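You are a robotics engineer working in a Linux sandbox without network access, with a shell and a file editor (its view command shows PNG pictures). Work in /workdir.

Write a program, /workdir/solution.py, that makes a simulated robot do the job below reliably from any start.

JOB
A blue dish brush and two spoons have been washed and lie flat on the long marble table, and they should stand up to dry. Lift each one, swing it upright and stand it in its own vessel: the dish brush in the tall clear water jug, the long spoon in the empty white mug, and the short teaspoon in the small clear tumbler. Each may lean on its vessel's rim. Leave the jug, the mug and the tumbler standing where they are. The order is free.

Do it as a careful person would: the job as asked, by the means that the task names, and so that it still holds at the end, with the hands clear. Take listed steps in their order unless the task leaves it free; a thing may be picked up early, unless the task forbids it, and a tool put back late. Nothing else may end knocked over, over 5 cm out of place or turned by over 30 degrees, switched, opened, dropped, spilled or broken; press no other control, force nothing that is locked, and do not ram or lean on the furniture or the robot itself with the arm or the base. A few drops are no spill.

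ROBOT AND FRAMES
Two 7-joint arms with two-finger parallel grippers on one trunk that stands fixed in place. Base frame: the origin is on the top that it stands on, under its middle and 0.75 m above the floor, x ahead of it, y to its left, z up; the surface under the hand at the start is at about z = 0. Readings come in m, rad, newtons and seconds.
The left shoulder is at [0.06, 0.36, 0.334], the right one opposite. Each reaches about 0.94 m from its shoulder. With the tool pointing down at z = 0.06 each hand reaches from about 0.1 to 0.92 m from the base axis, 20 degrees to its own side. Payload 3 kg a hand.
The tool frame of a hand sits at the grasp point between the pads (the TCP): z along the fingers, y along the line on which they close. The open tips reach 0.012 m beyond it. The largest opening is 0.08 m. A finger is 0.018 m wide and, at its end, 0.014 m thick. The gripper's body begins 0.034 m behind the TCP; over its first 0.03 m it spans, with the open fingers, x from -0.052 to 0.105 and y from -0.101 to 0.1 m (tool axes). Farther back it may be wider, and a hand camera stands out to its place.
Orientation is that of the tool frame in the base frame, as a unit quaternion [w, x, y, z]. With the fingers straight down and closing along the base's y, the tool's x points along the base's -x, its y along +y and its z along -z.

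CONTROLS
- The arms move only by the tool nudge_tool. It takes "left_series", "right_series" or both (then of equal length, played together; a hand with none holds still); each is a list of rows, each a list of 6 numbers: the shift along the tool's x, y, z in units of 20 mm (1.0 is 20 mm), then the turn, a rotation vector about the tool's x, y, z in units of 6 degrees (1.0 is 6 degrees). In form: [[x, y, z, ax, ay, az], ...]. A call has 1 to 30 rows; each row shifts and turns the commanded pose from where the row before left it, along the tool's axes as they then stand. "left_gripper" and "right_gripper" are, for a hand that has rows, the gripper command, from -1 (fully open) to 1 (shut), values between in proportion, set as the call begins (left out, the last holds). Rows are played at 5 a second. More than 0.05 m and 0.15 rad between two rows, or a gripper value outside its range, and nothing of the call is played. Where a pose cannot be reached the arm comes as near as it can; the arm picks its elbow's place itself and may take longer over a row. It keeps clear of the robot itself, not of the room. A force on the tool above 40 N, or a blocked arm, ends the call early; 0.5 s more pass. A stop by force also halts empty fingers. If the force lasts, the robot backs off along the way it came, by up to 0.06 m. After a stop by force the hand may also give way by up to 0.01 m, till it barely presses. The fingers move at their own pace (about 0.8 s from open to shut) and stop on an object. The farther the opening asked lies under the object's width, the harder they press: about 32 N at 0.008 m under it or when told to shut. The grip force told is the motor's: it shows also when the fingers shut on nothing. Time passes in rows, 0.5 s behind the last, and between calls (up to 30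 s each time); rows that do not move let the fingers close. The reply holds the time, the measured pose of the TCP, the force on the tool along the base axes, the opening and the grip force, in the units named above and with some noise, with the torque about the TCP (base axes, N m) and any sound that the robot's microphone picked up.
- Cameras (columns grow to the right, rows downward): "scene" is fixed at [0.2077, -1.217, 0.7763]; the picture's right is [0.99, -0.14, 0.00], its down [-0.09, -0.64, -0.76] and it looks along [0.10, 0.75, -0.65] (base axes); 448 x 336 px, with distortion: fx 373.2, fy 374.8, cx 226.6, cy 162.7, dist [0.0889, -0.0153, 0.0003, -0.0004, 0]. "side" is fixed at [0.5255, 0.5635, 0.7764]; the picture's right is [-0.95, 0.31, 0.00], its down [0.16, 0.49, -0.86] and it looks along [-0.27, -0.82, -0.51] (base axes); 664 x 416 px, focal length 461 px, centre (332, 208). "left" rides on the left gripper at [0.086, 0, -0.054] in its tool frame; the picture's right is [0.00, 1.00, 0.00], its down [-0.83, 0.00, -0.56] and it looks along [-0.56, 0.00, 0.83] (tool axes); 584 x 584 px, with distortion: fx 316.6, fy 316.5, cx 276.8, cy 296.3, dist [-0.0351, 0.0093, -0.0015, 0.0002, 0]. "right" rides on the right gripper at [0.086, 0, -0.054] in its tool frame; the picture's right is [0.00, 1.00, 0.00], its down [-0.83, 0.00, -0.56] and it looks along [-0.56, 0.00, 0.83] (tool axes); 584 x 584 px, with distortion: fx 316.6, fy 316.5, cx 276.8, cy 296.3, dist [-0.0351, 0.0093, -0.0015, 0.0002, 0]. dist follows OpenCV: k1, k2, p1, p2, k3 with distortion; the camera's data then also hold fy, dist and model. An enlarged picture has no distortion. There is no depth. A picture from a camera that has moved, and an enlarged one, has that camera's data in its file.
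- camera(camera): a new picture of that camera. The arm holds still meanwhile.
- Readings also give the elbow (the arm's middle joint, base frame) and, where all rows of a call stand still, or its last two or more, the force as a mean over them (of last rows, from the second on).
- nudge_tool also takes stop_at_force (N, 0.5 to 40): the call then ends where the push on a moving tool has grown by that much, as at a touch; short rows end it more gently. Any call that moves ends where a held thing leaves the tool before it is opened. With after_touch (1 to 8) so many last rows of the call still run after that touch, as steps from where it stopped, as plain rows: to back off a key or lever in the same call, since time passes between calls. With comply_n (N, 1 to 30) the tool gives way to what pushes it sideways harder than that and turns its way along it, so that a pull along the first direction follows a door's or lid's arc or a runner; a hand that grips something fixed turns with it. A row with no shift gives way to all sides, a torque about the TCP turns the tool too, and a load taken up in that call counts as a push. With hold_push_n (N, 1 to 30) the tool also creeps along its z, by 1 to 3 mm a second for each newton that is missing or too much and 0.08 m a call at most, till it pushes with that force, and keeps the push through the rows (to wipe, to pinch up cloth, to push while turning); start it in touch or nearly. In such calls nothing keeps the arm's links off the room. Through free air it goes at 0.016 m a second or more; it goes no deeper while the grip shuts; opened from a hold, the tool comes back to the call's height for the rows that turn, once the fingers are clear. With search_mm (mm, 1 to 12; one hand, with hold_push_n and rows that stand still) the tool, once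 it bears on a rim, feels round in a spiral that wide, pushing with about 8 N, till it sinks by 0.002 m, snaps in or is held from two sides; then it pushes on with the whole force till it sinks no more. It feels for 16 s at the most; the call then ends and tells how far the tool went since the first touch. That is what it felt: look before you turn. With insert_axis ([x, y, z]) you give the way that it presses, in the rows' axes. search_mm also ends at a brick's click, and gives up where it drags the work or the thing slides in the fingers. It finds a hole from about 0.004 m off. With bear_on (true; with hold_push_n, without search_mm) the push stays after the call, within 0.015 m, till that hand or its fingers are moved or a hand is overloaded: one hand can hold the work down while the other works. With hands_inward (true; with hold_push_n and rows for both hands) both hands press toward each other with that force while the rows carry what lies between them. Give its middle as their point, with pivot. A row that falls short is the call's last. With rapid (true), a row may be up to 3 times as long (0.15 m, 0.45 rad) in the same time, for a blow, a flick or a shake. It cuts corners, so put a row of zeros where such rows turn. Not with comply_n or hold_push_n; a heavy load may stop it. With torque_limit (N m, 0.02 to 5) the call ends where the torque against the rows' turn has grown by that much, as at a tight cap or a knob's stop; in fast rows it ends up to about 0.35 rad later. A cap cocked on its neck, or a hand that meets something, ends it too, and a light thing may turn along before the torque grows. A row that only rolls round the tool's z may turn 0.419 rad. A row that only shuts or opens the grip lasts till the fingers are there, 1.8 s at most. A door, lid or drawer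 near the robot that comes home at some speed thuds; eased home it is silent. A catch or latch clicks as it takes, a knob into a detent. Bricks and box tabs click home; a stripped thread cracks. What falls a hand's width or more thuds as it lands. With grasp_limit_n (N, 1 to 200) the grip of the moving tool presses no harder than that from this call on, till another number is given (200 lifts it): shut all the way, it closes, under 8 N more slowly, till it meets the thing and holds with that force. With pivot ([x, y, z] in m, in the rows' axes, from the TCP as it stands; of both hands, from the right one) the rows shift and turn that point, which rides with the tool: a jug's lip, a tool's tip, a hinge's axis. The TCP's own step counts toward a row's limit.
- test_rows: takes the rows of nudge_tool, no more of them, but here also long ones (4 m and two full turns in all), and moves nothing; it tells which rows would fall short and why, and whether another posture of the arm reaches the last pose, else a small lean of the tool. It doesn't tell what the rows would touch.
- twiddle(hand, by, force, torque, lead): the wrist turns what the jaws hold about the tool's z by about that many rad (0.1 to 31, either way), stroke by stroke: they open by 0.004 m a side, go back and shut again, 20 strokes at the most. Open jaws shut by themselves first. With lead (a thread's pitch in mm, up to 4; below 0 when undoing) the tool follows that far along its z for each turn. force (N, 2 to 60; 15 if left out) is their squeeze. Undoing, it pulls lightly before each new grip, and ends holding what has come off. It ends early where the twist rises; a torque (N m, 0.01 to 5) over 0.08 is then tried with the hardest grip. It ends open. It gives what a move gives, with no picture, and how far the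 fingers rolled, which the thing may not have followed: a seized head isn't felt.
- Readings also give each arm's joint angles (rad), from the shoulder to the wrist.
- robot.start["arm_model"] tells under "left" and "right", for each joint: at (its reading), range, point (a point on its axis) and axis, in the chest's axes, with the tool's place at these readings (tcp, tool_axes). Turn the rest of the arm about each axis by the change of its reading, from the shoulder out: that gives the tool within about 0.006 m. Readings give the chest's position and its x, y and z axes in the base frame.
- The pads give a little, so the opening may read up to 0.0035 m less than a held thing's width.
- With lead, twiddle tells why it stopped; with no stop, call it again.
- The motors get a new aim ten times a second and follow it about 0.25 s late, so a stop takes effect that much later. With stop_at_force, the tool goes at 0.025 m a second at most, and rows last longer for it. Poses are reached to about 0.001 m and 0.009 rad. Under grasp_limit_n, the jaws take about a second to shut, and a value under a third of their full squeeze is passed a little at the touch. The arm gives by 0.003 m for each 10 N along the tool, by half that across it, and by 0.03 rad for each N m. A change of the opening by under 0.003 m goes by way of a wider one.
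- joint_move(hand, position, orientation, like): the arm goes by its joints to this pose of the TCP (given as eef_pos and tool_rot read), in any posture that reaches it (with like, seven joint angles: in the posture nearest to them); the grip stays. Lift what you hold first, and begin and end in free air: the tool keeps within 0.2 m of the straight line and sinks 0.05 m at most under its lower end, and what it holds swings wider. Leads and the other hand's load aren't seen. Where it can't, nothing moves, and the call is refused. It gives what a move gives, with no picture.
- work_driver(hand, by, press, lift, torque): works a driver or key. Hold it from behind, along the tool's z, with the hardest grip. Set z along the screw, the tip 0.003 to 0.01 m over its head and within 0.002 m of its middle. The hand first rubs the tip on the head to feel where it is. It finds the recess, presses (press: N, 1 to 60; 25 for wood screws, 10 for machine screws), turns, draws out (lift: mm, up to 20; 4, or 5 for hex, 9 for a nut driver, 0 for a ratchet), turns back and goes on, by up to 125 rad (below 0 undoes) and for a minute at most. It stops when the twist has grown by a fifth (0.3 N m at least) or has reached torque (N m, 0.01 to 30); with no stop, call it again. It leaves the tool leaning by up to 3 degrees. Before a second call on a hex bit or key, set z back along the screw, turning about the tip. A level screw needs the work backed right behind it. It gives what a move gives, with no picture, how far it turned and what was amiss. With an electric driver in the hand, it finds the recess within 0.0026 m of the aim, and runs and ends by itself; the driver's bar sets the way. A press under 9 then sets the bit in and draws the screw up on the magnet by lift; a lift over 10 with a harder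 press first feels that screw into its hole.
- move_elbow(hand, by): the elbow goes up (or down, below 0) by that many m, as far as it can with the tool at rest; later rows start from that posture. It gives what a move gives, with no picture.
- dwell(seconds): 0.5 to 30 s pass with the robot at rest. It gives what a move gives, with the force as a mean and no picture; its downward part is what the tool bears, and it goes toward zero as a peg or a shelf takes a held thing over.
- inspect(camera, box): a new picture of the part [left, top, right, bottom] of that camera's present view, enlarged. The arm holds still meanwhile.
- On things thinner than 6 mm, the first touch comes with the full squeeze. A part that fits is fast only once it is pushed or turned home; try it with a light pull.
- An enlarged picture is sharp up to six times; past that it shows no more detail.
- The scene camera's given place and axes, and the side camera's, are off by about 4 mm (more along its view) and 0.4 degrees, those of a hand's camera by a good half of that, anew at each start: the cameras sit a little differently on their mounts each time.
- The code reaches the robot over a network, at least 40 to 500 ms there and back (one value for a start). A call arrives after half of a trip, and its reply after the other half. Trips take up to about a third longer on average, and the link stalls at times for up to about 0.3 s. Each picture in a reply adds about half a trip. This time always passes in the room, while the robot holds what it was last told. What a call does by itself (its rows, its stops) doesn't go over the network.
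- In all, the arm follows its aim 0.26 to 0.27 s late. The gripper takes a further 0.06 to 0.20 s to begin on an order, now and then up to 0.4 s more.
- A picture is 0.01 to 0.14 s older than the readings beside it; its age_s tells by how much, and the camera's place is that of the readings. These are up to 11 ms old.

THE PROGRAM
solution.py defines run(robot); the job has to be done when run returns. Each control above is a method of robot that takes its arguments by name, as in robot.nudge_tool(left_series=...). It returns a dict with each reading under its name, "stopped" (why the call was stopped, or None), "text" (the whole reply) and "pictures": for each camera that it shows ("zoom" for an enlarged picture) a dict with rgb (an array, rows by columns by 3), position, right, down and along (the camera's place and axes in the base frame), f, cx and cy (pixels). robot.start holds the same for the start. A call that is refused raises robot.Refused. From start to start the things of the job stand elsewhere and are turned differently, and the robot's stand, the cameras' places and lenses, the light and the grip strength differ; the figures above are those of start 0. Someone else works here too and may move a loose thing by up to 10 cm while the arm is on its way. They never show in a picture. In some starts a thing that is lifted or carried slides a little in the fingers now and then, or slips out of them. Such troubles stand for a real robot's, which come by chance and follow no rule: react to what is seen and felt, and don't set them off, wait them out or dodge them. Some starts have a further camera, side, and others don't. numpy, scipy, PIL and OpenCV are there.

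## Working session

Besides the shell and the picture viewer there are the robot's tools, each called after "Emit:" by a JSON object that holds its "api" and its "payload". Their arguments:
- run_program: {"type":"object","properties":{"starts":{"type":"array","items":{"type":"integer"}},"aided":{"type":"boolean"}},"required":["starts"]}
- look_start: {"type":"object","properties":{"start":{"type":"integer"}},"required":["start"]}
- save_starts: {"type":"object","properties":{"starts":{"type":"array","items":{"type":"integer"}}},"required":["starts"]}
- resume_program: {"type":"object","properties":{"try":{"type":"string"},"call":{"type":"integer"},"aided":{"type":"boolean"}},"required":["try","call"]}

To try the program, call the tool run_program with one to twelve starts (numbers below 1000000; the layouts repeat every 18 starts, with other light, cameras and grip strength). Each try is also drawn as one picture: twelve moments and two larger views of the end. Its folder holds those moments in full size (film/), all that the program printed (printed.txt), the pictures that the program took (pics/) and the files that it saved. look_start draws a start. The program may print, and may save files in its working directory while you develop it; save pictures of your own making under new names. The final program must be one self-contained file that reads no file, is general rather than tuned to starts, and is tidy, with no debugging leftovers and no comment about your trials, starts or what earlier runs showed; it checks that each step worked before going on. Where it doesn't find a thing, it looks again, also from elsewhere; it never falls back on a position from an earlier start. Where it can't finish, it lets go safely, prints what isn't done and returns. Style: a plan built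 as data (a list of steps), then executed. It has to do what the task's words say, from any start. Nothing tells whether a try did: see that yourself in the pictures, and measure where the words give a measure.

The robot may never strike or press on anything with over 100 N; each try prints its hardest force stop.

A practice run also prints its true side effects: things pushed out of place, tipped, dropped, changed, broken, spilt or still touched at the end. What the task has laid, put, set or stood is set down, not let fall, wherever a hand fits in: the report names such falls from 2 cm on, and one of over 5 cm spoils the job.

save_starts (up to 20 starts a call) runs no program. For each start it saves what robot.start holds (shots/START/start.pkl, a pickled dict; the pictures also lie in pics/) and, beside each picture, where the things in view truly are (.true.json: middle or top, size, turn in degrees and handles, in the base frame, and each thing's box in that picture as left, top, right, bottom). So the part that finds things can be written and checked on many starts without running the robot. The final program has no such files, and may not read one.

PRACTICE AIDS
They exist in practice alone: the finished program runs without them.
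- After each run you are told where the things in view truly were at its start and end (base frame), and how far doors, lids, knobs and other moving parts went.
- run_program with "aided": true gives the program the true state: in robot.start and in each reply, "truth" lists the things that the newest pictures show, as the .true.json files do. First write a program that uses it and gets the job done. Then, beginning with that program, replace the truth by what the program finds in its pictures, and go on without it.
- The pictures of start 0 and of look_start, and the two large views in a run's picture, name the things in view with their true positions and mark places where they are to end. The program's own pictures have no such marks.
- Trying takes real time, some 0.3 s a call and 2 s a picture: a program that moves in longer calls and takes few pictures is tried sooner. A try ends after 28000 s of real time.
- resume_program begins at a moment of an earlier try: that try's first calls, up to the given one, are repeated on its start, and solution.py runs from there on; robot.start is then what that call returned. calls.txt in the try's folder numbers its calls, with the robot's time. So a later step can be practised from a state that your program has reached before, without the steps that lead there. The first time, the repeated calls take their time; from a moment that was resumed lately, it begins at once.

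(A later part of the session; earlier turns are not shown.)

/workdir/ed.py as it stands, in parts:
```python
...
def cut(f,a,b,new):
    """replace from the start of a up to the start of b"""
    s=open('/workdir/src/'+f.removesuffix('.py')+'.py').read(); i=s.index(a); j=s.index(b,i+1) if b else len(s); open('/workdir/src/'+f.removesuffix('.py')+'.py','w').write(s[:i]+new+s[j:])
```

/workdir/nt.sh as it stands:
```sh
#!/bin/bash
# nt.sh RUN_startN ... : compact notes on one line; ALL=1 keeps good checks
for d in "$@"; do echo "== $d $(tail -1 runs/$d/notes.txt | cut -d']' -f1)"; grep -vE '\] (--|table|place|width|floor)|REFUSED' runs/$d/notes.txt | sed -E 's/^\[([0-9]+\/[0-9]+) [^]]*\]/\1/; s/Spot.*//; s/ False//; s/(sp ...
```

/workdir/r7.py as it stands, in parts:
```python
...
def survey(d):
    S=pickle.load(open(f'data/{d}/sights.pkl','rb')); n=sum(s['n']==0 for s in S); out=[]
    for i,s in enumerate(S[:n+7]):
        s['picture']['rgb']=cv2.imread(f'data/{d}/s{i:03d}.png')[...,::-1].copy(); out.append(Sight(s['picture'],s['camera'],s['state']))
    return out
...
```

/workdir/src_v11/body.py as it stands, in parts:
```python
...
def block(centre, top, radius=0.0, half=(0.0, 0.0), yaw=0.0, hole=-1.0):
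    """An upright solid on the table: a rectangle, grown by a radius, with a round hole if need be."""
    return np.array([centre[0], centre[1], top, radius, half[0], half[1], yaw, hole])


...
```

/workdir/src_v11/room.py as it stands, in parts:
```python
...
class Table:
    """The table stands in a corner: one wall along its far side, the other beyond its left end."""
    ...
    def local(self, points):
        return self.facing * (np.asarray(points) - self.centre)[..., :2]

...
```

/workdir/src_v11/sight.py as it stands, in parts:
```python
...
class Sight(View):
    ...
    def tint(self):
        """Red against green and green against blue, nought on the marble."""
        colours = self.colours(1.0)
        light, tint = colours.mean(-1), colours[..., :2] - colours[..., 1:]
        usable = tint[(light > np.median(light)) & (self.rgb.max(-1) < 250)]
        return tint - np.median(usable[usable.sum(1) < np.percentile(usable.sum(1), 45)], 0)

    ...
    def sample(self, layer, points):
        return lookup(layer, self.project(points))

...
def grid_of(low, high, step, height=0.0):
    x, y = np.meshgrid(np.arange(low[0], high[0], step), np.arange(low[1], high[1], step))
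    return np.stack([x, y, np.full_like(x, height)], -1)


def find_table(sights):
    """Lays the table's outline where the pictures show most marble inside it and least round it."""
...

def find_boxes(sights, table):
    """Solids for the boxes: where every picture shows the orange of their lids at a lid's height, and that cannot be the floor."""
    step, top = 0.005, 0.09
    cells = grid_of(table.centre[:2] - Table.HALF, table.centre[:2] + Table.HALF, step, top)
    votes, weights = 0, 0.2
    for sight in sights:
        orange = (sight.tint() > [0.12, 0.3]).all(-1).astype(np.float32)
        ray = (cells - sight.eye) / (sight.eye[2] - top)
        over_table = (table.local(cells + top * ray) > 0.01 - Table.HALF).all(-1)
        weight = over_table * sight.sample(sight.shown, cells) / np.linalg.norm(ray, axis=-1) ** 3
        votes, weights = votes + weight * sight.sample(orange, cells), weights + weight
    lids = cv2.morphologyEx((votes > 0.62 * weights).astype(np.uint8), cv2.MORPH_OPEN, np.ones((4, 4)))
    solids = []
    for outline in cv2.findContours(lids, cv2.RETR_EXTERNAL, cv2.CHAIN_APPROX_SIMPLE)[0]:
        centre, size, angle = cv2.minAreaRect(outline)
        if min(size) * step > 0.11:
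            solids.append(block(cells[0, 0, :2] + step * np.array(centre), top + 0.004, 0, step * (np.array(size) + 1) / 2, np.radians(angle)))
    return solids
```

```bash
cd /workdir; sed -n 368,385p src/job.py; cat src/plan.py; cat mock.py | head -120; cat r8.py r7.py
```

```text
        refuted = []
        for turn in range(rounds):
            if last and not turn:
                guess = Match(0.65, 1, last)
            else:
                if turn > bool(last) or not sights:
                    sights.append(self.look_further(sights, 0.8 * VESSELS[name].top if name in VESSELS else 0, last))
                guess = self.scene.find(name, sights[-16:], self.doubted, last if turn < 4 else None, 0.16, refuted)
            note('guess', name, guess.quality, guess.view, error(name, guess.spot))
            if guess.quality > (0.5 if name in SPOONS else 0.62):
                found, sure = self.confirm(name, guess, sights, np.roll((0.52, 0.38), turn))
                if sure:
                    self.scene.spots[name] = found.spot
                    self.doubted.discard(name)
                    return True
                if max(guess.quality, found.quality) < 0.75 and guess.spot is not last:
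                    refuted.append(guess.spot)
        return False
# ---------------------------------------------------------------- grasps and placings
# A pose is a rotation matrix and a position; a hold is the tool's pose in a utensil's frame.
# back: from the handle's end; tilt: of the fingers toward the bowl; side: 1 with the camera toward the bowl;
# skew: the turn that the closing fingers take out.
Grasp = namedtuple('Grasp', 'cost back tilt side skew')
# How a utensil sits between the pads: the pivot, in the tool's frame, lies this far back from the handle's end;
# pitch is its angle to the fingers, roll its turn about itself, skew its angle to the pads.
Seat = namedtuple('Seat', 'back pitch roll skew pivot')
Way = namedtuple('Way', 'cost first last poses index')
HOVER, OVER_RIM, SKIM = 0.05, 0.03, 0.005
WIDE_OPEN = 0.08


def compose(first, second):
    return first[0] @ second[0], first[1] + first[0] @ second[1]


def inverse(pose):
    return pose[0].T, -pose[0].T @ pose[1]


def shifted(pose, by):
    return pose[0], pose[1] + by


def apart(first, second):
    return np.linalg.norm(first[1] - second[1], axis=-1) + 0.04 * np.linalg.norm(first[0] - second[0], axis=(-1, -2))


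def lying(spot):
    return turned(UP, spot.yaw), spot.centre


def grasp_hold(name, grasp):
    """The pads well down round the handle, as far as the table lets them."""
    sin, cos = np.sin(grasp.tilt), np.cos(grasp.tilt)
    rot = np.array([[grasp.side * cos, 0, sin], [0, -grasp.side, 0], [grasp.side * sin, 0, -cos]])
    point = section(name, grasp.back)[0]
    above = max(0.0006 + 0.012 * cos + 0.009 * abs(sin) - point[2], -0.006)
    return compose((turned(UP, grasp.skew), point), (rot, above * UP))


def settled(grasp):
    return grasp._replace(skew=0.0)


def seat_of(name, grasp):
    rot, pos = inverse(grasp_hold(name, settled(grasp)))
    return Seat(grasp.back, grasp.side * (np.pi / 2 - grasp.tilt), np.pi * (grasp.side < 0), 0.0, pos + rot @ section(name, grasp.back)[0])


def seated(name, seat):
    """A utensil's pose in the tool's frame."""
    rot = turned([0, 1, 0], seat.pitch) @ [[0, 0, 1], [0, -1, 0], [1, 0, 0]] @ turned(UP, seat.skew) @ turned([1, 0, 0], seat.roll)
    return rot, seat.pivot - dot(rot, section(name, seat.back)[0][..., None, :])


def seat_hold(name, seat):
    return inverse(seated(name, seat))


def balanced(name, back):
    return 0.35 < back / length_of(name) < 0.65


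def load_of(name, seat):
    """Balls in the tool's frame that fill a held utensil, also if it should sag."""
    points, wide, thick = sections(name, 10)
    holds = [seat_hold(name, seat._replace(pitch=share * seat.pitch)) for share in ([1] if balanced(name, seat.back) else [1, 0.5, 0])]
    return np.vstack([np.c_[(points - pos) @ rot, np.max([wide, thick], 0, initial=0.008)] for rot, pos in holds])


def lift_height(name):
    return 0.7 * length_of(name) + 0.02


def lifting_grasps(name):
    """Slanting fingers near the handle's end, which leave the hand outside the vessel; square to it, so as not to roll it."""
    return sorted(Grasp(0.6 * rank + abs(45 - tilt) / 6, back, np.radians(tilt), 1, 0.0)
                  for rank, back in enumerate(UTENSILS[name].grips) for tilt in (45, 50, 39))


def over_utensil(name, grasp):
    """Whether the gripper's body stays clear of the utensil that it grips."""
    (rot, pos), body, (points, wide, thick) = grasp_hold(name, grasp), BALLS[BALLS[:, 0] == 7], sections(name, 16)
    return (cross_distance(body[:, 1:4] @ rot.T + pos, points) - body[:, 4:] - np.maximum(wide, thick)).min() > 0.005


@cache
def shifting_grasps(name):
    """Grasps anywhere on a utensil's handle, the plain ones cheapest."""
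    shares = {0.06: 4, 0.13: 1.6, 0.2: 1, 0.3: 0.5, 0.4: 0.1, 0.48: 0.2, 0.56: 0.6}
    grasps = [Grasp(abs(tilt) / 40 + abs(skew) / 12 + shares[share], share * length_of(name), side * np.radians(tilt), side, np.radians(skew))
              for share, tilt, side, skew in product(shares, (0, 10, 20, 33, 45, 50, -10, -20), (1, -1), (0, -12, 12, -24, 24))]
    return [grasp for grasp in grasps if over_utensil(name, grasp)]


def lowest_tips(rot):
    """From the TCP to the lowest corner of the open fingers, for a tool that is turned in these ways."""
    corners = np.array([(x, side * y, 0.012) for x in (-0.009, 0.009) for side in (-1, 1) for y in (0.04, 0.054)]) @ np.swapaxes(rot, 1, 2)
    return corners[np.arange(len(rot)), corners[..., 2].argmin(1)]


def pressing(name, spot, rot, backs):
    """The tool's places at which, turned in these ways, one fingertip rests on a lying utensil so far from the handle's end."""
    points, wide, thick = section(name, backs)
    hollow = (wide > 2 * thick) & (points[:, 0] > 0)
    return spot.centre + (points + np.outer(thick * ~hollow, UP)) @ lying(spot)[0].T - lowest_tips(rot)


def pressings(space, name, spot, rng):
    """Tool poses that set a fingertip on a lying utensil: drawn at random, then turned bit by bit to where the arm has most room."""
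    def room(q):
        gaps = np.minimum(space.gap(np.nan_to_num(q), CLOSE), 0.015)
        return np.nan_to_num(np.minimum(gaps, 0.1 * (slack(q) - 0.14)), nan=-1)

    rot = Rotation.random(80000, rng).as_matrix()
    rot = rot[rot[:, 2, 2] < -0.45]
    backs = rng.choice([0.045, 0.1, 0.16, 0.25, 0.78, 0.84, 0.92], len(rot)) * length_of(name)
    pos = pressing(name, spot, rot, backs)
    best = np.argsort(-np.minimum(space.hand_gap(rot, pos, CLOSE), 0.015))[:1000]
    q = postures(space.arm, rot[best], pos[best], rng.choice(ROLLS, (len(best), 8))).reshape(-1, 7)
    q, backs = q[slack(q) > 0], np.repeat(backs[best], 32)[slack(q) > 0]
    best = np.argsort(-room(q))[:60]
    q, backs = q[best], backs[best]
    for spread in np.geomspace(0.08, 0.02, 7):
        tries = (q[:, None] + np.vstack([np.zeros(7), rng.normal(0, spread, (19, 7))])).reshape(-1, 7)
        rot = link_frames(space.arm, tries)[0][:, 7]
        tries = follow(space.arm, tries, rot, pressing(name, spot, rot, np.repeat(backs, 20)))
        q = tries.reshape(-1, 20, 7)[np.arange(len(q)), (room(tries) - (rot[:, 2, 2] > -0.42)).reshape(-1, 20).argmax(1)]
    return [tool_pose(space.arm, posture) for posture in q[room(q) > 0]]


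def drag_path(pose, move):
    """In from above the far end, down on the utensil, along the table and up again."""
    slant = unit(move) + UP
    return [shifted(pose, by) for by in (move + HOVER * UP, 0.025 * slant, 0.005 * slant, *np.outer([0, 0.12, 0.25, 0.5, 1], move), move + HOVER * UP)]


def stack(paths):
    return (np.array([[pose[k] for pose in path] for path in paths]) for k in (0, 1))


def room_along(space, paths, margin):
    """For each path of tool poses, the least gap round the hand."""
    rot, pos = stack(paths)
    return space.hand_gap(rot.reshape(-1, 3, 3), pos.reshape(-1, 3), margin).reshape(len(paths), -1).min(1)


def clear_ways(space, options, margin, start=None, most=20):
    """The cheapest ways for the arm to take the tool along one of these paths, each given with its cost; best first."""
    if not options:
        return []
    paths, costs = [option[0] for option in options], np.array([option[1] for option in options])
    (rot, pos), room = stack(paths), room_along(space, paths, margin)
    costs = costs + 100 * np.maximum(0.012 - room, 0)
    index = np.array([i for i in np.argsort(costs) if room[i] > 0][:300], int)
    if start is None:
        track, index = postures(space.arm, rot[index, 0], pos[index, 0], ROLLS).reshape(-1, 1, 7), np.repeat(index, 4 * len(ROLLS))
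    else:
        track = np.tile(start, (len(index), 1, 1))
    for k in range(1, pos.shape[1] + 1):
        keep = slack(track[:, -1]) > (0.16 if k == 1 and start is None else 0.1)
        track, index = track[keep], index[keep]
        if k < pos.shape[1]:
            track = np.concatenate([track, follow(space.arm, track[:, -1], rot[index, k], pos[index, k])[:, None]], 1)
    strides = np.linalg.norm(np.diff(pos, axis=1), axis=-1) + 0.1 * np.linalg.norm(np.diff(rot, axis=1), axis=(-1, -2)) + 0.01
    strain = (np.abs(np.diff(track, axis=1)).max(-1) / strides[index]).max(1, initial=0)
    cost = costs[index] + 0.15 * strain + 3 * np.maximum(0.45 - slack(track).min(1), 0)
    cost += 0.4 * np.linalg.norm(track[:, 0] - (space.q if start is None else start), axis=1)
    for q in space.shunned:
        by_arm, by_hand = np.linalg.norm(track[:, 0] - q, axis=1), apart((rot[index, 0], pos[index, 0]), tool_pose(space.arm, q))
        cost += 3 * np.exp(-by_arm / 0.25) + 1.5 * np.exp(-by_arm / 1.5) + 2 * np.exp(-by_hand / 0.025)
    order, ways = np.array([i for i in np.argsort(cost) if strain[i] < 14], int), {}
    for _ in range(40):
        part, order = order[:80], order[80:]
        gap = np.full(len(part), np.inf)
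        for k in range(pos.shape[1])[::-1]:
            gap[gap > 0] = np.minimum(gap[gap > 0], space.gap(track[part[gap > 0], k], margin))
        cost[part] += 50 * np.maximum(np.minimum(room[index[part]], 0.02) - gap, 0)
        for i in sorted(part[gap > 0], key=lambda i: cost[i]):
            ways.setdefault(index[i], Way(cost[i], track[i, 0], track[i, -1], paths[index[i]], index[i]))
        order = order[~np.isin(index[order], list(ways))]
        if len(ways) >= most or not len(order):
            break
    return sorted(ways.values(), key=lambda way: way.cost)


def descents(space, name, spot, grasps, height):
    """Paths from this height to the grasps for which the hand has room, straight down if they can be, each with its cost and grasp."""
    poses = [compose(lying(spot), grasp_hold(name, grasp)) for grasp in grasps]
    roomy = sorted(np.flatnonzero(room_along(space, [[pose] for pose in poses], CLOSE) > 0), key=lambda i: grasps[i].cost)
    found = []
    for i in roomy[:200]:
        point, _, thick = section(name, grasps[i].back)
        drop, facing = (max(point[2] + thick, 0.018) + 0.002) * UP, np.arctan2(poses[i][0][1, 1], poses[i][0][0, 1])
        hovers = [HOVER * (UP + slant) for slant in (0 * UP, *heading(facing + np.arange(8) * np.pi / 4))]
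        paths = [[shifted(poses[i], by) for by in (hover + (height - HOVER) * UP, hover + (height - HOVER) / 2 * UP, hover,
                                                   (hover + drop) / 2, drop, 0)] for hover in hovers]
        room = np.minimum(room_along(space, paths, CLOSE), 0.012)
        best = np.argmax(room + 0.002 * (np.arange(len(room)) == 0) * (room > 0))
        found.append((paths[best], grasps[i].cost + 0.5 * (best > 0), grasps[i]))
    return found


def plumb_path(name, grasp, spot, height):
    """Straight down from this height to a grasp on a utensil that lies at this spot."""
    pose = compose(lying(spot), grasp_hold(name, settled(grasp)))
    return [shifted(pose, share * height * UP) for share in (1, 0.6, 0.3, 0)]


def skim_path(start, hold, spot):
    """From a grasp, low over the table to where the utensil lies at this spot, and up from there."""
    end = compose(lying(spot), hold)
    line = [shifted(compose(pose, hold), SKIM * UP) for pose in blend(compose(start, inverse(hold)), lying(spot), 8)]
    return [start, *line, end, shifted(end, 0.6 * HOVER * UP), shifted(end, 1.2 * HOVER * UP)]


def leanings(name, vessel, toward):
    """A utensil's poses on the middle of the vessel's floor, from upright to leaning that way close to the rim."""
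    skin, rot, tip = skin_of(name), turned([0, 1, 0], np.pi / 2), vessel.floor * UP
    poses = [(rot, tip - rot @ (skin.max(0) * [1, 0, 0.5]))]
    for angle in np.radians(np.arange(1, 22)):
        swing = turned(heading(toward + np.pi / 2), angle)
        pose = compose((swing, tip - swing @ tip), poses[0])
        places = skin @ pose[0].T + pose[1]
        if np.linalg.norm(places[places[:, 2] < vessel.top, :2], axis=1).max() > vessel.inner - 0.006:
            break
        poses.append(pose)
    return poses


def stances(name, vessel, centre, bounds):
    """Ways of standing a utensil so that its handle keeps off the walls: its poses going in and when left, with their costs."""
    for toward, cost in ((0, 0), (180, 0), (60, 1), (-60, 1), (120, 1), (-120, 1)):
        poses = leanings(name, vessel, np.radians(toward))
        for yaw in np.radians(np.arange(0, 360, 12)):
            upright, slanting, leaning = (compose((turned(UP, yaw), 0 * UP), poses[k]) for k in (0, len(poses) // 2, -1))
            end = centre + leaning[1] + leaning[0] @ section(name, 0)[0]
            if np.minimum(end - bounds[0], bounds[1] - end)[:2].min() > 0.05:
                yield from (((upright, leaning), cost), ((upright, slanting), cost + 0.7), ((slanting, slanting), cost + 1.4))


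def placing_path(hold, vessel, stance, centre):
    """From where the camera sees the rim to over it, down to the floor, over to the rim, and back off the handle."""
    going, leaning = (shifted(compose(pose, hold), centre) for pose in stance)
    rise, back = (vessel.top - vessel.floor + OVER_RIM) * UP, 0.06 * -leaning[0][:, 2] + 0.02 * UP
    nod = max(np.arctan2(-going[0][2, 0], -going[0][2, 2]) - np.radians(12), 0)
    peek = going[0] @ turned([0, 1, 0], nod), going[1] + rise
    return [peek, *(shifted(going, share * rise) for share in (1, 0.4, 0)), *(shifted(leaning, share * back) for share in (0, 0.5, 1))]


import os; os.environ['OMP_NUM_THREADS']=os.environ['OPENBLAS_NUM_THREADS']='1'
from lay import *
import sys,time,io,contextlib,traceback
G=src('kin','cam','body','rig','things','plan','room','sight','shapes','eyes','dev','job','main'); globals().update(G)
TY={0:-.08,1:-.18,2:.03,3:.22,4:.27,5:.12,6:-.18,7:.02,8:.12,9:.13,10:.22,11:.23,12:-.08,13:.02,14:.12,15:-.08,16:-.18,17:-.08}
class Mock:
    class Refused(Exception): pass
    def __init__(s,k,seed=None):
        s.start=start(k); s.st={a:b for a,b in s.start.items() if a not in('pictures','text')}; s.W=layout(G,k)[0]; s.held=None; s.n=0; s.calls={}; s.done={}
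        w=WALL.get(k,0.67); s.table=Table([w-0.38*np.sign(w),TY[k]])
        if seed is not None:
            rng=np.random.default_rng(seed*100+k)
            for n in rng.choice(list(s.W),2,replace=False):
                for _ in range(200):
                    sp=Spot(s.W[n].centre+heading(rng.uniform(0,7))*rng.uniform(0.04,0.1),s.W[n].yaw+rng.uniform(-.3,.3))
                    pts=np.array([sp.centre+heading(sp.yaw)*p[0] for p in sections(n,9)[0]]) if n in UTENSILS else sp.centre[None]; r=0.02 if n in UTENSILS else VESSELS[n].outer+0.005
                    sol=[x for m in s.W if m!=n for x in solids_of(m,s.W[m])]+Eyes.boxes(None,0,s.table)+[block((0,0),1,0.045),block((.06,.36),1,0.06),block((.06,-.36),1,0.06)]
                    if min(block_distance(pts,x).min() for x in sol)>r and s.table.inset(pts).min()>r: s.W[n]=sp;break
    def setq(s,arm,q):
        R,p=tool_pose(arm,q); s.st[arm+'_joint angles']=list(q); s.st[arm+'_eef_pos']=list(p); s.st[arm+'_tool_rot']=list(np.roll(Rotation.from_matrix(R).as_quat(),1))
    def rep(s,k,stopped=None): s.calls[k]=s.calls.get(k,0)+1; return dict(s.st,stopped=stopped,text='')
    def joint_move(s,hand,position,orientation,like): s.setq(hand,np.array(like)); return s.rep('j')
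    def play(s,arm,rows,guard=False):
        q=np.array(s.st[arm+'_joint angles']); R,p=tool_pose(arm,q)
        for r in rows:
            p=p+R@np.array(r[:3])*0.02; R=R@Rotation.from_rotvec(np.array(r[3:])*np.radians(6)).as_matrix()
            q2=follow(arm,q[None],R[None],p[None])[0]
            if not slack(q2)>0: return q,'short'
            q0,q=q,q2
            if guard==3 and s.held and s.held[2]:
                n,H,_=s.held; T=compose((R,p),inverse(H)); v=HOMES[n]
                if (T[1]+T[0]@section(n,length_of(n))[0])[2]<VESSELS[v].floor-0.0005 and r[2]!=0 and (R@r[:3])[2]<-0.9*np.linalg.norm(r[:3]): return q0,'as much as was asked'
        return q,None
    def test_rows(s,**kw):
        (k,rows),=kw.items(); return {'text':'fall short' if s.play(k[:-7],rows)[1] else ''}
    def nudge_tool(s,**kw):
        arm='left' if 'left_series' in kw else 'right'; g=kw.get(arm+'_gripper'); pose=tool_pose(arm,np.array(s.st[arm+'_joint angles']))
        if g is not None and not (g==1 and s.held):
            s.st[arm+'_grip_width']=0.04*(1-g)
            if g==1:
                for n in UTENSILS:
                    if n not in s.W: continue
                    H=compose(inverse(lying(s.W[n])),pose); pts=sections(n,100)[0]; d=np.linalg.norm(pts-H[1],axis=1)
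                    if d.min()<0.034:
                        back=d.argmin()/99*length_of(n); hang=0.012<back<{'spoon':0.066,'teaspoon':0.041,'dish brush':0.033}[n] and 0.6<H[0][0,2]<0.8
                        a=np.arctan2(H[0][0,1],-H[0][1,1]) if H[0][1,1]<0 else np.arctan2(-H[0][0,1],H[0][1,1]); c=pts[d.argmin()]; T=turned(UP,-a); H=compose((T,c-T@c),H); H=(H[0],H[1]*[1,0,1])
                        s.held=[n,H,None]; s.back=back; s.canhang=hang; s.st[arm+'_grip_width']=0.01
            elif s.held:
                n,H,hung=s.held; T=compose(pose,inverse(H)); s.held=None
                if hung: s.done[n]=T; del s.W[n]
                else: s.W[n]=Spot(T[1]*[1,1,0],np.arctan2(T[0][1,0],T[0][0,0]))
        q,why=s.play(arm,kw[arm+'_series'],kw.get('stop_at_force'))
        if s.st[arm+'_grip_width']>.07 and kw.get('stop_at_force')==3 and len(kw[arm+'_series'])>5: why='as much as was asked'; q=np.array(s.st[arm+'_joint angles'])
        if kw.get('stop_at_force')==18:
            n=min(UTENSILS,key=lambda n:np.linalg.norm(s.W[n].centre-pose[1]) if n in s.W else 9); s.W[n]=s.W[n]._replace(centre=s.W[n].centre+(tool_pose(arm,q)[1]-pose[1])*[1,1,0])
        if kw.get('stop_at_force')==6:
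            n=min(['spoon','teaspoon'],key=lambda n:np.linalg.norm(s.W[n].centre-pose[1]) if n in s.W else 9); s.raked=getattr(s,'raked',None) or (n,s.W[n].centre.copy(),pose[1].copy()); d=(tool_pose(arm,q)[1]-s.raked[2])*[1,1,0]
            s.W[n]=s.W[n]._replace(centre=s.raked[1]+2.1*d)
        else: s.raked=None
        s.setq(arm,q)
        if s.held and not s.held[2] and s.canhang and s.st[arm+'_eef_pos'][2]>0.09:
            s.seat=seat_of(s.held[0],Grasp(0,s.back,np.arcsin(s.held[1][0][0,2]),1,0))
            s.held[1:]=seat_hold(s.held[0],s.seat),True
        return s.rep('n',why if why!='short' else None)
    def camera(s,camera): s.rep('c'); return {'pictures':{camera:None}}
class Eyes:
    def boxes(s,sights,table): return [block(table.place([0.12,-0.02]),0.095,0,(0.116,0.066),np.radians(-93)),block(table.place([0.295,0.05]),0.095,0,(0.116,0.066),np.radians(-88))]
class Blind:
    eye=np.zeros(3)
    shown=enlarged=None
    def __init__(s,pic,cam,st):
        if cam in OTHER: s.hand=tool_pose(cam,np.array(st[cam+'_joint angles'])); s.axes,s.eye=compose(s.hand,(CAMERA_AXES,CAMERA_PLACE))
    def sample(s,_,c):
        l=(c-s.eye)@s.axes; return (np.abs(l[:,0])<0.8*l[:,2])&(l[:,1]>-0.8*l[:,2])&(l[:,1]<0.3*l[:,2])
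    def hide(s,*a): pass
    def box_round(s,*a): pass
def stub(r):
    G.update(Sight=Blind,find_boxes=lambda s,t:Eyes.boxes(0,0,t),find=lambda n,*a:Match(1,1,r.W.get(n)) if n in r.W else Match(0,0,None),match=lambda n,*a:Match(1,1,r.W.get(n)),standing=lambda n,*a:float(n in r.done),seat_seen=lambda *a:(r.seat,1))
_route=Space.route
def route(s,a,b,m,l,rng):
    t=time.time(); r=_route(s,a,b,m,l,rng); G['RT'].append(('+' if r else '-')+{0:'a',0.06:'b'}.get(l,'c')+('%d'%(time.time()-t) if time.time()-t>3 else '')); return r
Space.route=route
if __name__=='__main__':
    verbose='-v' in sys.argv
    for a in sys.argv[1:]:
        if a=='-v': continue
        G['RT']=[]; k,*seed=map(int,a.split(':')); r=Mock(k,*seed); stub(r); G['spy']=lambda r:r; G['find_table']=lambda s:r.table; LOG['t0']=t0=time.time(); LOG['loud']=1
        out=io.StringIO()
        with contextlib.redirect_stdout(sys.stdout if verbose else out):
            try: G['run'](r)
            except Exception: print('CRASH',traceback.format_exc()[-150:].replace(chr(10),' '))
        L=out.getvalue().split('\n'); o=out.getvalue()
        print(a,''.join(G['RT']).replace('+a+','++').replace('+a+','++'),'done',len(r.done),r.calls,'%ds'%(time.time()-t0),' | '.join(' '.join(l.split()[3:]).replace('dish brush','brush').split('Spot')[0][:52] for l in L if '] shift' in l or '] drag' in l or '] rake' in l),sorted(set(l.split('] ')[-1] for l in L if 'SETBACK' in l or 'Not done' in l)),o[o.index('CRASH'):] if 'CRASH' in o else '',flush=True)
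from mock import *
def setup(k,seed=None):
    G['RT']=[]; r=Mock(k,seed); stub(r); G['find_table']=lambda s:r.table; G['note']=lambda *a:0
    job=G['Job'](r); job.survey(); return r,job,job.scene
if __name__=='__main__':
    r,job,sc=setup(int(sys.argv[1])); name=sys.argv[2]
    for gone in ([],['spoon']):
        for g in gone: del sc.spots[g]
        able=sc.able_grasps(name); print('inset',sc.inset(name,sc.spots[name]))
        goals=sc.free_spots(able,name); print('skim goals',[(round(g.cost,1),g.spot.centre[:2].round(2).tolist(),round(g.spot.yaw*57.3)) for g in goals if g.skims][:6])
        s=sc.shifting(able,name); print(s and (s.cost,s.pick.cost,s.pick.grasp,s.skims,s.spot,sc.inset(name,s.spot)))
        print('pulls',sc.pulls(name)[:3])
from p0 import *
def survey(d):
    S=pickle.load(open(f'data/{d}/sights.pkl','rb')); n=sum(s['n']==0 for s in S); out=[]
    for i,s in enumerate(S[:n+7]):
        s['picture']['rgb']=cv2.imread(f'data/{d}/s{i:03d}.png')[...,::-1].copy(); out.append(Sight(s['picture'],s['camera'],s['state']))
    return out
if __name__=='__main__':
  ims=[]
  for d in sys.argv[1:]:
    V=survey(d); table=find_table(V); cells=table.place(grid_of(-Table.HALF*[1,0.5],Table.HALF*[1,0.7],0.005)[...,:2])+0.005*UP
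    tot=0; W=0.01
    for v in V:
        ray=(cells-v.eye)/v.eye[2]; w=v.sample(v.shown,cells)/np.linalg.norm(ray,axis=-1)**3
        l=v.colours(1).mean(-1); t=v.tint(); tot=tot+w[...,None]*np.dstack([v.sample(l-np.percentile(l,80),cells),v.sample(t,cells)]); W=W+w[...,None]
    m=tot/W; c=m[(np.linalg.norm(table.local(cells)-[0,0.2],axis=-1)<0.04)]; print(d,c.mean(0),c.std(0))
    ims.append(np.vstack([np.clip(200+120*m[...,0],0,255),np.clip(128+400*(m[...,1]+m[...,2]),0,255)]).astype(np.uint8))
  show(grid(ims,8))
```

```bash
cd /workdir; W=130 N=120 ./nt.sh 043_start337 | tail -90
```

```text
== 043_start337 [978/200 1560s 1025M
71/19 lift right tsp (1.2, .01, .78, 1.0, .0) 4.41|86/23 seat tsp 1 1.13 [ 14.  54. 178.  -1.] e 6 0 4|87/23 !! the tsp slipped out of the fingers|88/23 guess tsp .65 1 e -72 -31 -95 lie 0/176|91/24 close tsp -0.01 1.19 e -73 -34 -94 lie 0/176|91/24 guess tsp .75 1.08 e -133 87 -26 lie 0/176|95/25 close tsp .16 1.5 e -135 86 -25 lie 0/176|100/26 guess tsp .0 .1 e 39 -143 -128 lie 0/176|104/27 guess tsp .48 .64 e 95 -64 152 lie 0/176|110/28 guess tsp .61 .90 e -7 -481 -109 lie 0/176|119/30 close tspZ .29 .69 e 38 -565 -18 lie 0/176|127/31 guess tsp .74 .44 e -572 -552 -30 lie 0/176|135/32 close tsp .24 1.48 e -567 -555 -27 lie 0/176|141/33 guess tsp .59 .53 e -441 -635 -29 lie 0/176|147/35 close tspZ .02 .96 e -499 -591 -29 lie 0/176|156/36 guess tsp .60 .22 e -125 -758 -126 lie 0/176|166/37 close tsp .06 1.5 e -126 -765 -125 lie 0/176|166/37 !! the tsp is not to be found|167/37 shift left spoon (0.45, .09, -0.17, 1.0, .0) skim |194/40 lift right spoon (0.0, .06, .78, 1.0, .0) 1.25|216/43 STOP nudge_tool in row 11 the held thing left the tool|216/43 !! the spoon slipped out of the fingers|217/43 guess spoon .65 1 e 14 -3 4|221/45 close spoon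 .60 1.5 e 0 6 -0|221/45 shift right spoon (0.35, .07, .17, 1.0, .0) skim |239/48 lift right spoon (0.0, .06, .78, 1.0, .0) .73|253/52 seat spoon 1 1.15 [ 62.  43. -17.  -3.] e 1 0 -1|260/53 seat spoon 1 .86 [ 61.  43. -21.  -4.] e 2 0 -1|260/53 close mug .29 .51 e 83 -37|260/53 !! the mug is not where it was|273/53 guess mug .65 1 e 80 -41|277/54 close mug .08 .98 e 74 -40|280/55 guess spoon .65 1 e -1 18 19|287/58 shift right spoon (0.35, .07, .17, -1.0, .0) skim |298/60 close spoon .32 1.5 e -4 -3 -3|298/60 !! the spoon is not where it was|304/61 shift right spoon (0.1, .07, .0, 1.0, .0) skim |323/64 lift right spoon (0.0, .06, .78, 1.0, .0) 1.46|337/68 seat spoon 1 1.13 [60. 44. 14.  1.] e 0 -0 -1|338/68 !! the spoon slipped out of the fingers|339/68 shift right brush (1.62, .07, .78, 1.0, .0) skim |354/69 !! the hand came down on something beside the brush|359/70 shift right brush (0.5, .07, -0.0, -1.0, .0) skim |381/73 shift right brush (0.35, .09, .17, -1.0, .0) skim |396/76 lift right brush (0.0, .02, .78, 1.0, .0) 2.98|415/80 seat brush 1 1.05 [26. 46.  1.  .] e -2 -1 2|422/81 seat brush 1 .87 [25. 35.  1. -0.] e -3 -1 2|425/82 seat brush 2 .86 [26. 36.  1. -0.] e -3 -0 2|440/85 stands brush 205|440/85 guess tsp .65 1 e -72 -31 -95 lie 0/176|452/86 close tsp .05 .81 e -52 -50 -45 lie 0/176|452/86 guess tsp .38 .45 e 52 -36 -34 lie 0/176|460/87 guess tsp .37 .37 e 101 -68 150 lie 0/176|463/88 guess tsp .34 .44 e 91 -63 152 lie 0/176|467/89 guess tsp .76 2.01 e -158 -321 122 lie 0/176|471/91 close tspZ .63 1.42 e -156 -326 120 lie 0/176|471/91 drag right tsp 4.04 [0.28 .08 .01] [ .60  .18 -0.77] [-0.04  .11  .   ]|477/92 close tsp .69 .22 e -150 -350 -46 lie 180/176|479/93 close tsp .78 .54 e -143 -353 -48 lie 0/176|482/93 touch .00|483/93 dragged [-0.04  .11 -0.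   ] -0.00 None|484/93 guess tsp .65 1 e -38 -343 120 lie 0/176|488/94 close tsp .04 1.27 e -32 -341 121 lie 0/176|488/94 guess tsp .57 1.19 e -110 -335 126 lie 0/176|493/96 close tspZ .6 1.5 e -115 -330 128 lie 0/176|497/98 close tspZ .66 1.23 e -119 -326 127 lie 0/176|501/99 guess tsp .39 1.58 e 28 -529 117 lie 0/176|504/100 guess tsp .41 2.16 e 29 -531 117 lie 0/176|507/101 guess tsp .59 .65 e -853 -203 140 lie 0/176|511/102 close tsp .26 1.36 e -827 -192 -159 lie 0/176|517/103 guess tsp .56 .72 e -642 -501 -48 lie 0/176|522/105 close tspZ .41 1.03 e -709 -465 148 lie 180/176|529/106 guess tsp .59 .22 e 33 -85 -111 lie 0/176|534/107 close tsp .00 .12 e 32 -83 -116 lie 0/176|545/108 guess tsp .24 .57 e -577 246 -122 lie 0/176|545/108 !! the tsp is not to be found|546/108 guess spoon .65 1 e 61 32 -28|553/111 shift left spoon (1.7, .09, -0.34, -1.0, -0.20) skim |582/114 lift right spoon (0.0, .06, .78, 1.0, .0) 2.92|603/118 seat spoon 1 1.13 [ 56.  44. -17.  -1.] e 1 1 -1|604/118 !! the spoon slipped out of the fingers|605/118 guess spoon .65 1 e 21 53 -8|612/121 shift left spoon (0.45, .09, -0.17, -1.0, .0) skim |636/124 lift right spoon (0.0, .06, .78, 1.0, .0) 2.98|657/128 seat spoon 1 .93 [58. 44. -1.  1.] e 1 0 -0|666/129 seat spoon 1 1.06 [57. 44. -1.  .] e 2 -0 -0|669/130 seat spoon 2 1.04 [58. 44. -1.  .] e 2 -1 -1|684/133 stands spoon 969|684/133 guess tsp .65 1 e -38 -343 120 lie 0/176|687/134 close tsp -0.01 1.35 e -37 -341 122 lie 0/176|687/134 guess tsp .67 .71 e 57 -440 33 lie 0/176|690/135 close tsp .14 1.5 e 58 -440 30 lie 0/176|693/136 guess tsp .37 2.53 e 34 -532 118 lie 0/176|698/137 guess tsp .42 3.15 e 33 -530 118 lie 0/176|701/138 guess tsp .61 .53 e -115 -752 -118 lie 0/176|706/140 close tspZ .34 1.23 e -119 -749 -118 lie 0/176|711/141 guess tsp .54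 .40 e 39 -31 -102 lie 0/176|721/142 close tsp -0.06 .74 e 41 -32 -100 lie 0/176|730/143 guess tsp .46 .34 e -326 185 -37 lie 0/176|734/144 guess tsp .49 .55 e -383 120 -133 lie 0/176|734/144 !! the tsp is not to be found|735/144 guess tsp .65 1 e -38 -343 120 lie 0/176|738/145 close tsp .05 1.18 e -35 -337 120 lie 0/176|738/145 guess tsp .52 1.00 e 28 -531 116 lie 0/176|745/147 close tspZ .14 1.21 e 50 -567 -75 lie 0/176|749/148 guess tsp .11 .66 e -79 -177 19 lie 0/176|752/149 guess tsp .35 3.01 e 73 -466 -146 lie 0/176|755/150 guess tsp .76 .41 e -355 -625 -120 lie 0/176|759/151 close tsp .29 1.36 e -358 -630 -120 lie 0/176|768/152 guess tsp .60 .78 e -712 -319 145 lie 0/176|772/153 close tsp .14 1.21 e -728 -283 -177 lie 0/176|778/154 guess tsp .84 .63 e -909 -343 147 lie 0/176|784/156 close tspZ .10 .56 e -888 -271 66 lie 0/176|788/157 guess tsp .56 .44 e -211 -777 -28 lie 0/176|798/159 close tspZ .68 .79 e -266 -733 147 lie 0/176|801/161 close tspZ .34 1.14 e -245 -769 155 lie 0/176|801/161 !! the tsp is not to be found|802/161 guess tsp .65 1 e -38 -343 120 lie 0/176|805/162 close tsp .27 1.32 e -53 -368 1 lie 0/176|805/162 guess tsp .57 .26 e 65 -477 -146 lie 0/176|
```

```bash
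cd /workdir; cat q26.py; python3 q26.py 043_337 89 90 91 92
```

```text
from p0 import *
S=load(sys.argv[1]); ims=[label(cv2.resize(bright(S[int(i)]['picture']['rgb']),(320,320),interpolation=cv2.INTER_AREA),i) for i in sys.argv[2:]]
while len(ims)%4: ims.append(0*ims[0])
cv2.imwrite('/tmp/a.png',np.vstack([np.hstack(ims[i:i+4]) for i in range(0,len(ims),4)])[...,::-1])
```

View /tmp/a.png

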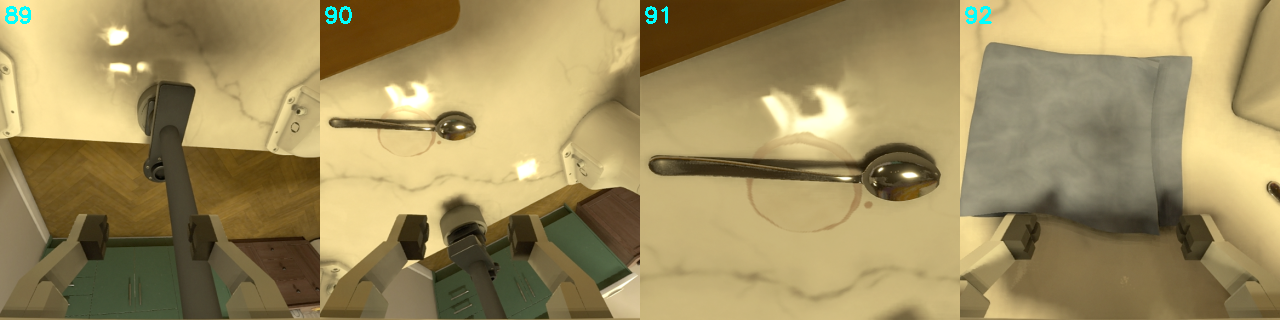

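```bash
cd /workdir; cp -r src src_v12; cat > e_.py <<'EOF'
from ed import *
cut('sight','def find_boxes',None,'''def find_patches(sights, table, tint, top, least):
    """Solids for flat-topped things of this height and at least this width: where every picture shows their tint, and that cannot be the floor."""
    step = 0.005
    cells = grid_of(table.centre[:2] - Table.HALF, table.centre[:2] + Table.HALF, step, top)
    votes, weights = 0, 0.2
    for sight in sights:
        tinted = (sight.tint() / tint > 1).all(-1).astype(np.float32)
        ray = (cells - sight.eye) / (sight.eye[2] - top)
        over_table = (table.local(cells + top * ray) > 0.01 - Table.HALF).all(-1)
        weight = over_table * sight.sample(sight.shown, cells) / np.linalg.norm(ray, axis=-1) ** 3
        votes, weights = votes + weight * sight.sample(tinted, cells), weights + weight
    patches = cv2.morphologyEx((votes > 0.62 * weights).astype(np.uint8), cv2.MORPH_OPEN, np.ones((4, 4)))
    solids = []
    for outline in cv2.findContours(patches, cv2.RETR_EXTERNAL, cv2.CHAIN_APPROX_SIMPLE)[0]:
        centre, size, angle = cv2.minAreaRect(outline)
        if min(size) * step > least:
            solids.append(block(cells[0, 0, :2] + step * np.array(centre), top + 0.004, 0, step * (np.array(size) + 1) / 2, np.radians(angle)))
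    return solids


''')
EOF
python3 e_.py; tail -c 300 src_v12/sight.py | cat -A | tail -4; cat p0.py | head -20; grep -n "def block" -A14 src/body.py; ls data | wc -l; ls data | tail -70 | tr '\n' ' '
```

```text
            solids.append(block(cells[0, 0, :2] + step * np.array(centre), top + 0.004, 0, step * (np.array(size) + 1) / 2, np.radians(angle)))$
    return solids$
$
$
import sys,time
from ds import *
globals().update(src('kin','cam','body','rig','things','plan','room','sight','shapes','eyes'))
def sights_of(S,why='survey'): return [Sight(s['picture'],s['camera'],s['state']) for s in S if why in s['why'] and 'look' in s['why']]
ALL=sorted(os.listdir('/workdir/data'))
def tspot(t):
    a=np.radians(t['yaw']); return Spot(np.array(t['centre'])*[1,1,0]-heading(a)*{'water jug':0.025,'mug':0.017}.get(t['name'],0),a)
def crop(v,pts,pad=12,size=320,lines=(),gain=True):
    p=v.project(pts); c=(p.min(0)+p.max(0))/2; h=np.ptp(p,axis=0).max()/2+pad; k=size/(2*h)
    M=np.array([[k,0,size/2-k*c[0]],[0,k,size/2-k*c[1]]])
    im=cv2.warpAffine(bright(v.rgb) if gain else v.rgb,M,(size,size),flags=cv2.INTER_CUBIC)
    for col,l in lines:
        for q in v.project(np.reshape(l,(-1,3)))@M[:,:2].T+M[:,2]: cv2.circle(im,tuple(np.round(q*16).astype(int).tolist()),14,col,-1,cv2.LINE_AA,4)
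    return im
rng=np.random.default_rng(0)
def poses(x): return turned(UP,x[:,2]),np.c_[x[:,:2],0*x[:,0]]
def fit1(v,name,sp,spread=(0.003,0.003,0.03)):
    x=climb(lambda x:agreement(v,name,*poses(x))[0],np.r_[sp.centre[:2],sp.yaw],np.array(spread),rng,6,100)[0]
    return x,[a[0] for a in agreement(v,name,*poses(x[None]))]
def corners(v,name,rot,pos): return edges_at(v,name,rot,pos)[0][0]
57:def block(centre, top, radius=0.0, half=(0.0, 0.0), yaw=0.0, hole=-1.0):
58-    """An upright solid on the table: a rectangle, grown by a radius, with a round hole if need be."""
59-    return np.array([centre[0], centre[1], top, radius, half[0], half[1], yaw, hole])
60-
61-
62-def edge_distance(out, over):
63-    """From a solid, for points that are so far out of its side and beyond its end; below zero inside."""
64-    return np.sqrt(np.maximum(out, 0) ** 2 + np.maximum(over, 0) ** 2) + np.minimum(np.maximum(out, over), 0)
65-
66-
67:def block_distance(points, solid):
68-    x, y, top, radius, half_x, half_y, yaw, hole = solid
69-    dx, dy = points[..., 0] - x, points[..., 1] - y
70-    along = np.maximum(np.abs(dx * np.cos(yaw) + dy * np.sin(yaw)) - half_x, 0)
71-    across = np.maximum(np.abs(dy * np.cos(yaw) - dx * np.sin(yaw)) - half_y, 0)
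72-    far, over = np.sqrt(along ** 2 + across ** 2), points[..., 2] - top
73-    return edge_distance(np.maximum(far - radius, hole - far), over)
74-
75-
76-def foot_distance(points):
77-    x, y, z = np.moveaxis(points, -1, 0)
78-    return np.min([edge_distance(np.hypot(x - middle, np.abs(y) - side) - radius, np.maximum(bottom - z, z - top))
79-                   for middle, side, radius, bottom, top in FOOT], 0)
80-
81-
134
034_163 034_181 034_182 034_200 034_207 034_218 035_117 035_146 035_163 035_164 035_182 035_200 035_207 035_218 036_225 036_226 036_227 036_228 036_235 036_236 036_243 036_254 037_300 037_301 037_302 037_303 037_304 037_305 037_306 037_307 037_308 038_309 038_310 038_311 038_312 038_313 038_314 038_315 038_316 038_317 039_318 039_319 039_320 039_321 039_322 039_323 039_324 039_325 039_326 041_403 041_407 041_408 042_327 042_328 042_329 042_330 042_331 042_332 043_333 043_334 043_335 043_336 043_337 043_338 043_339 043_340 043_341 043_342 043_343 043_344 
```

```bash
cd /workdir; export OMP_NUM_THREADS=1; cat > r9.py <<'EOF'
from r7 import *
for d in sys.argv[1:]:
    try: V=survey(d)
    except Exception as e: print(d,'-'); continue
    t=find_table(V); c=find_patches(V,t,[-0.02,-0.11],0.006,0.06)
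    print(d,int(d[4:])%18,[(np.r_[t.local(b[:3]),2*b[4:6]]*1000).round().astype(int).tolist()+[round(b[6]*57.3)] for b in c],flush=True)
EOF
(python3 r9.py $(ls data | grep -E '^03[78]') > /tmp/o1 &  python3 r9.py $(ls data | grep -E '^(039|042|043)') > /tmp/o2; wait); cat /tmp/o1 /tmp/o2
```

```text
037_300 12 [[10, 216, 156, 191, 11]]
037_301 13 [[9, 225, 162, 194, 11]]
037_302 14 [[8, 227, 158, 195, 11]]
037_303 15 [[3, 228, 162, 194, 11]]
037_304 16 [[11, 226, 156, 191, 12]]
037_305 17 [[6, 225, 158, 188, 13]]
037_306 0 [[7, 226, 163, 194, 14]]
037_307 1 [[21, 215, 161, 194, 12]]
037_308 2 [[5, 219, 160, 203, 12]]
038_309 3 [[3, 224, 163, 196, 13]]
038_310 4 [[12, 216, 158, 193, 12]]
038_311 5 [[8, 225, 161, 194, 11]]
038_312 6 [[10, 228, 162, 193, 12]]
038_313 7 [[10, 225, 160, 196, 13]]
038_314 8 [[6, 226, 161, 195, 13]]
038_315 9 [[-1, 212, 158, 193, 11]]
038_316 10 [[26, 231, 127, 195, 12]]
038_317 11 [[1, 215, 160, 193, 12]]
039_318 12 [[9, 224, 163, 189, 11]]
039_319 13 [[19, 226, 164, 195, 12]]
039_320 14 [[6, 225, 156, 195, 13]]
039_321 15 [[20, 225, 162, 194, 11]]
039_322 16 [[8, 225, 164, 193, 14]]
039_323 17 [[7, 223, 160, 189, 12]]
039_324 0 [[9, 214, 160, 191, 12]]
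039_325 1 [[8, 226, 159, 192, 11]]
039_326 2 [[2, 217, 164, 193, 12]]
042_327 3 [[7, 230, 162, 199, 13]]
042_328 4 [[6, 228, 157, 192, 11]]
042_329 5 [[6, 228, 161, 197, 13]]
042_330 6 [[20, 221, 157, 191, 12]]
042_331 7 [[10, 230, 164, 197, 12]]
042_332 8 [[8, 225, 159, 191, 13]]
043_333 9 [[-1, 219, 165, 195, 12]]
043_334 10 [[20, 230, 129, 197, 10]]
043_335 11 [[-2, 216, 164, 194, 12]]
043_336 12 [[9, 225, 162, 194, 13]]
043_337 13 [[9, 227, 161, 195, 11]]
043_338 14 [[8, 231, 162, 199, 12]]
043_339 15 [[9, 227, 163, 194, 11]]
043_340 16 [[10, 228, 162, 194, 12]]
043_341 17 [[9, 227, 163, 197, 12]]
043_342 0 [[11, 225, 158, 193, 12]]
043_343 1 [[8, 225, 162, 194, 13]]
043_344 2 [[-4, 226, 161, 195, 13]]
```

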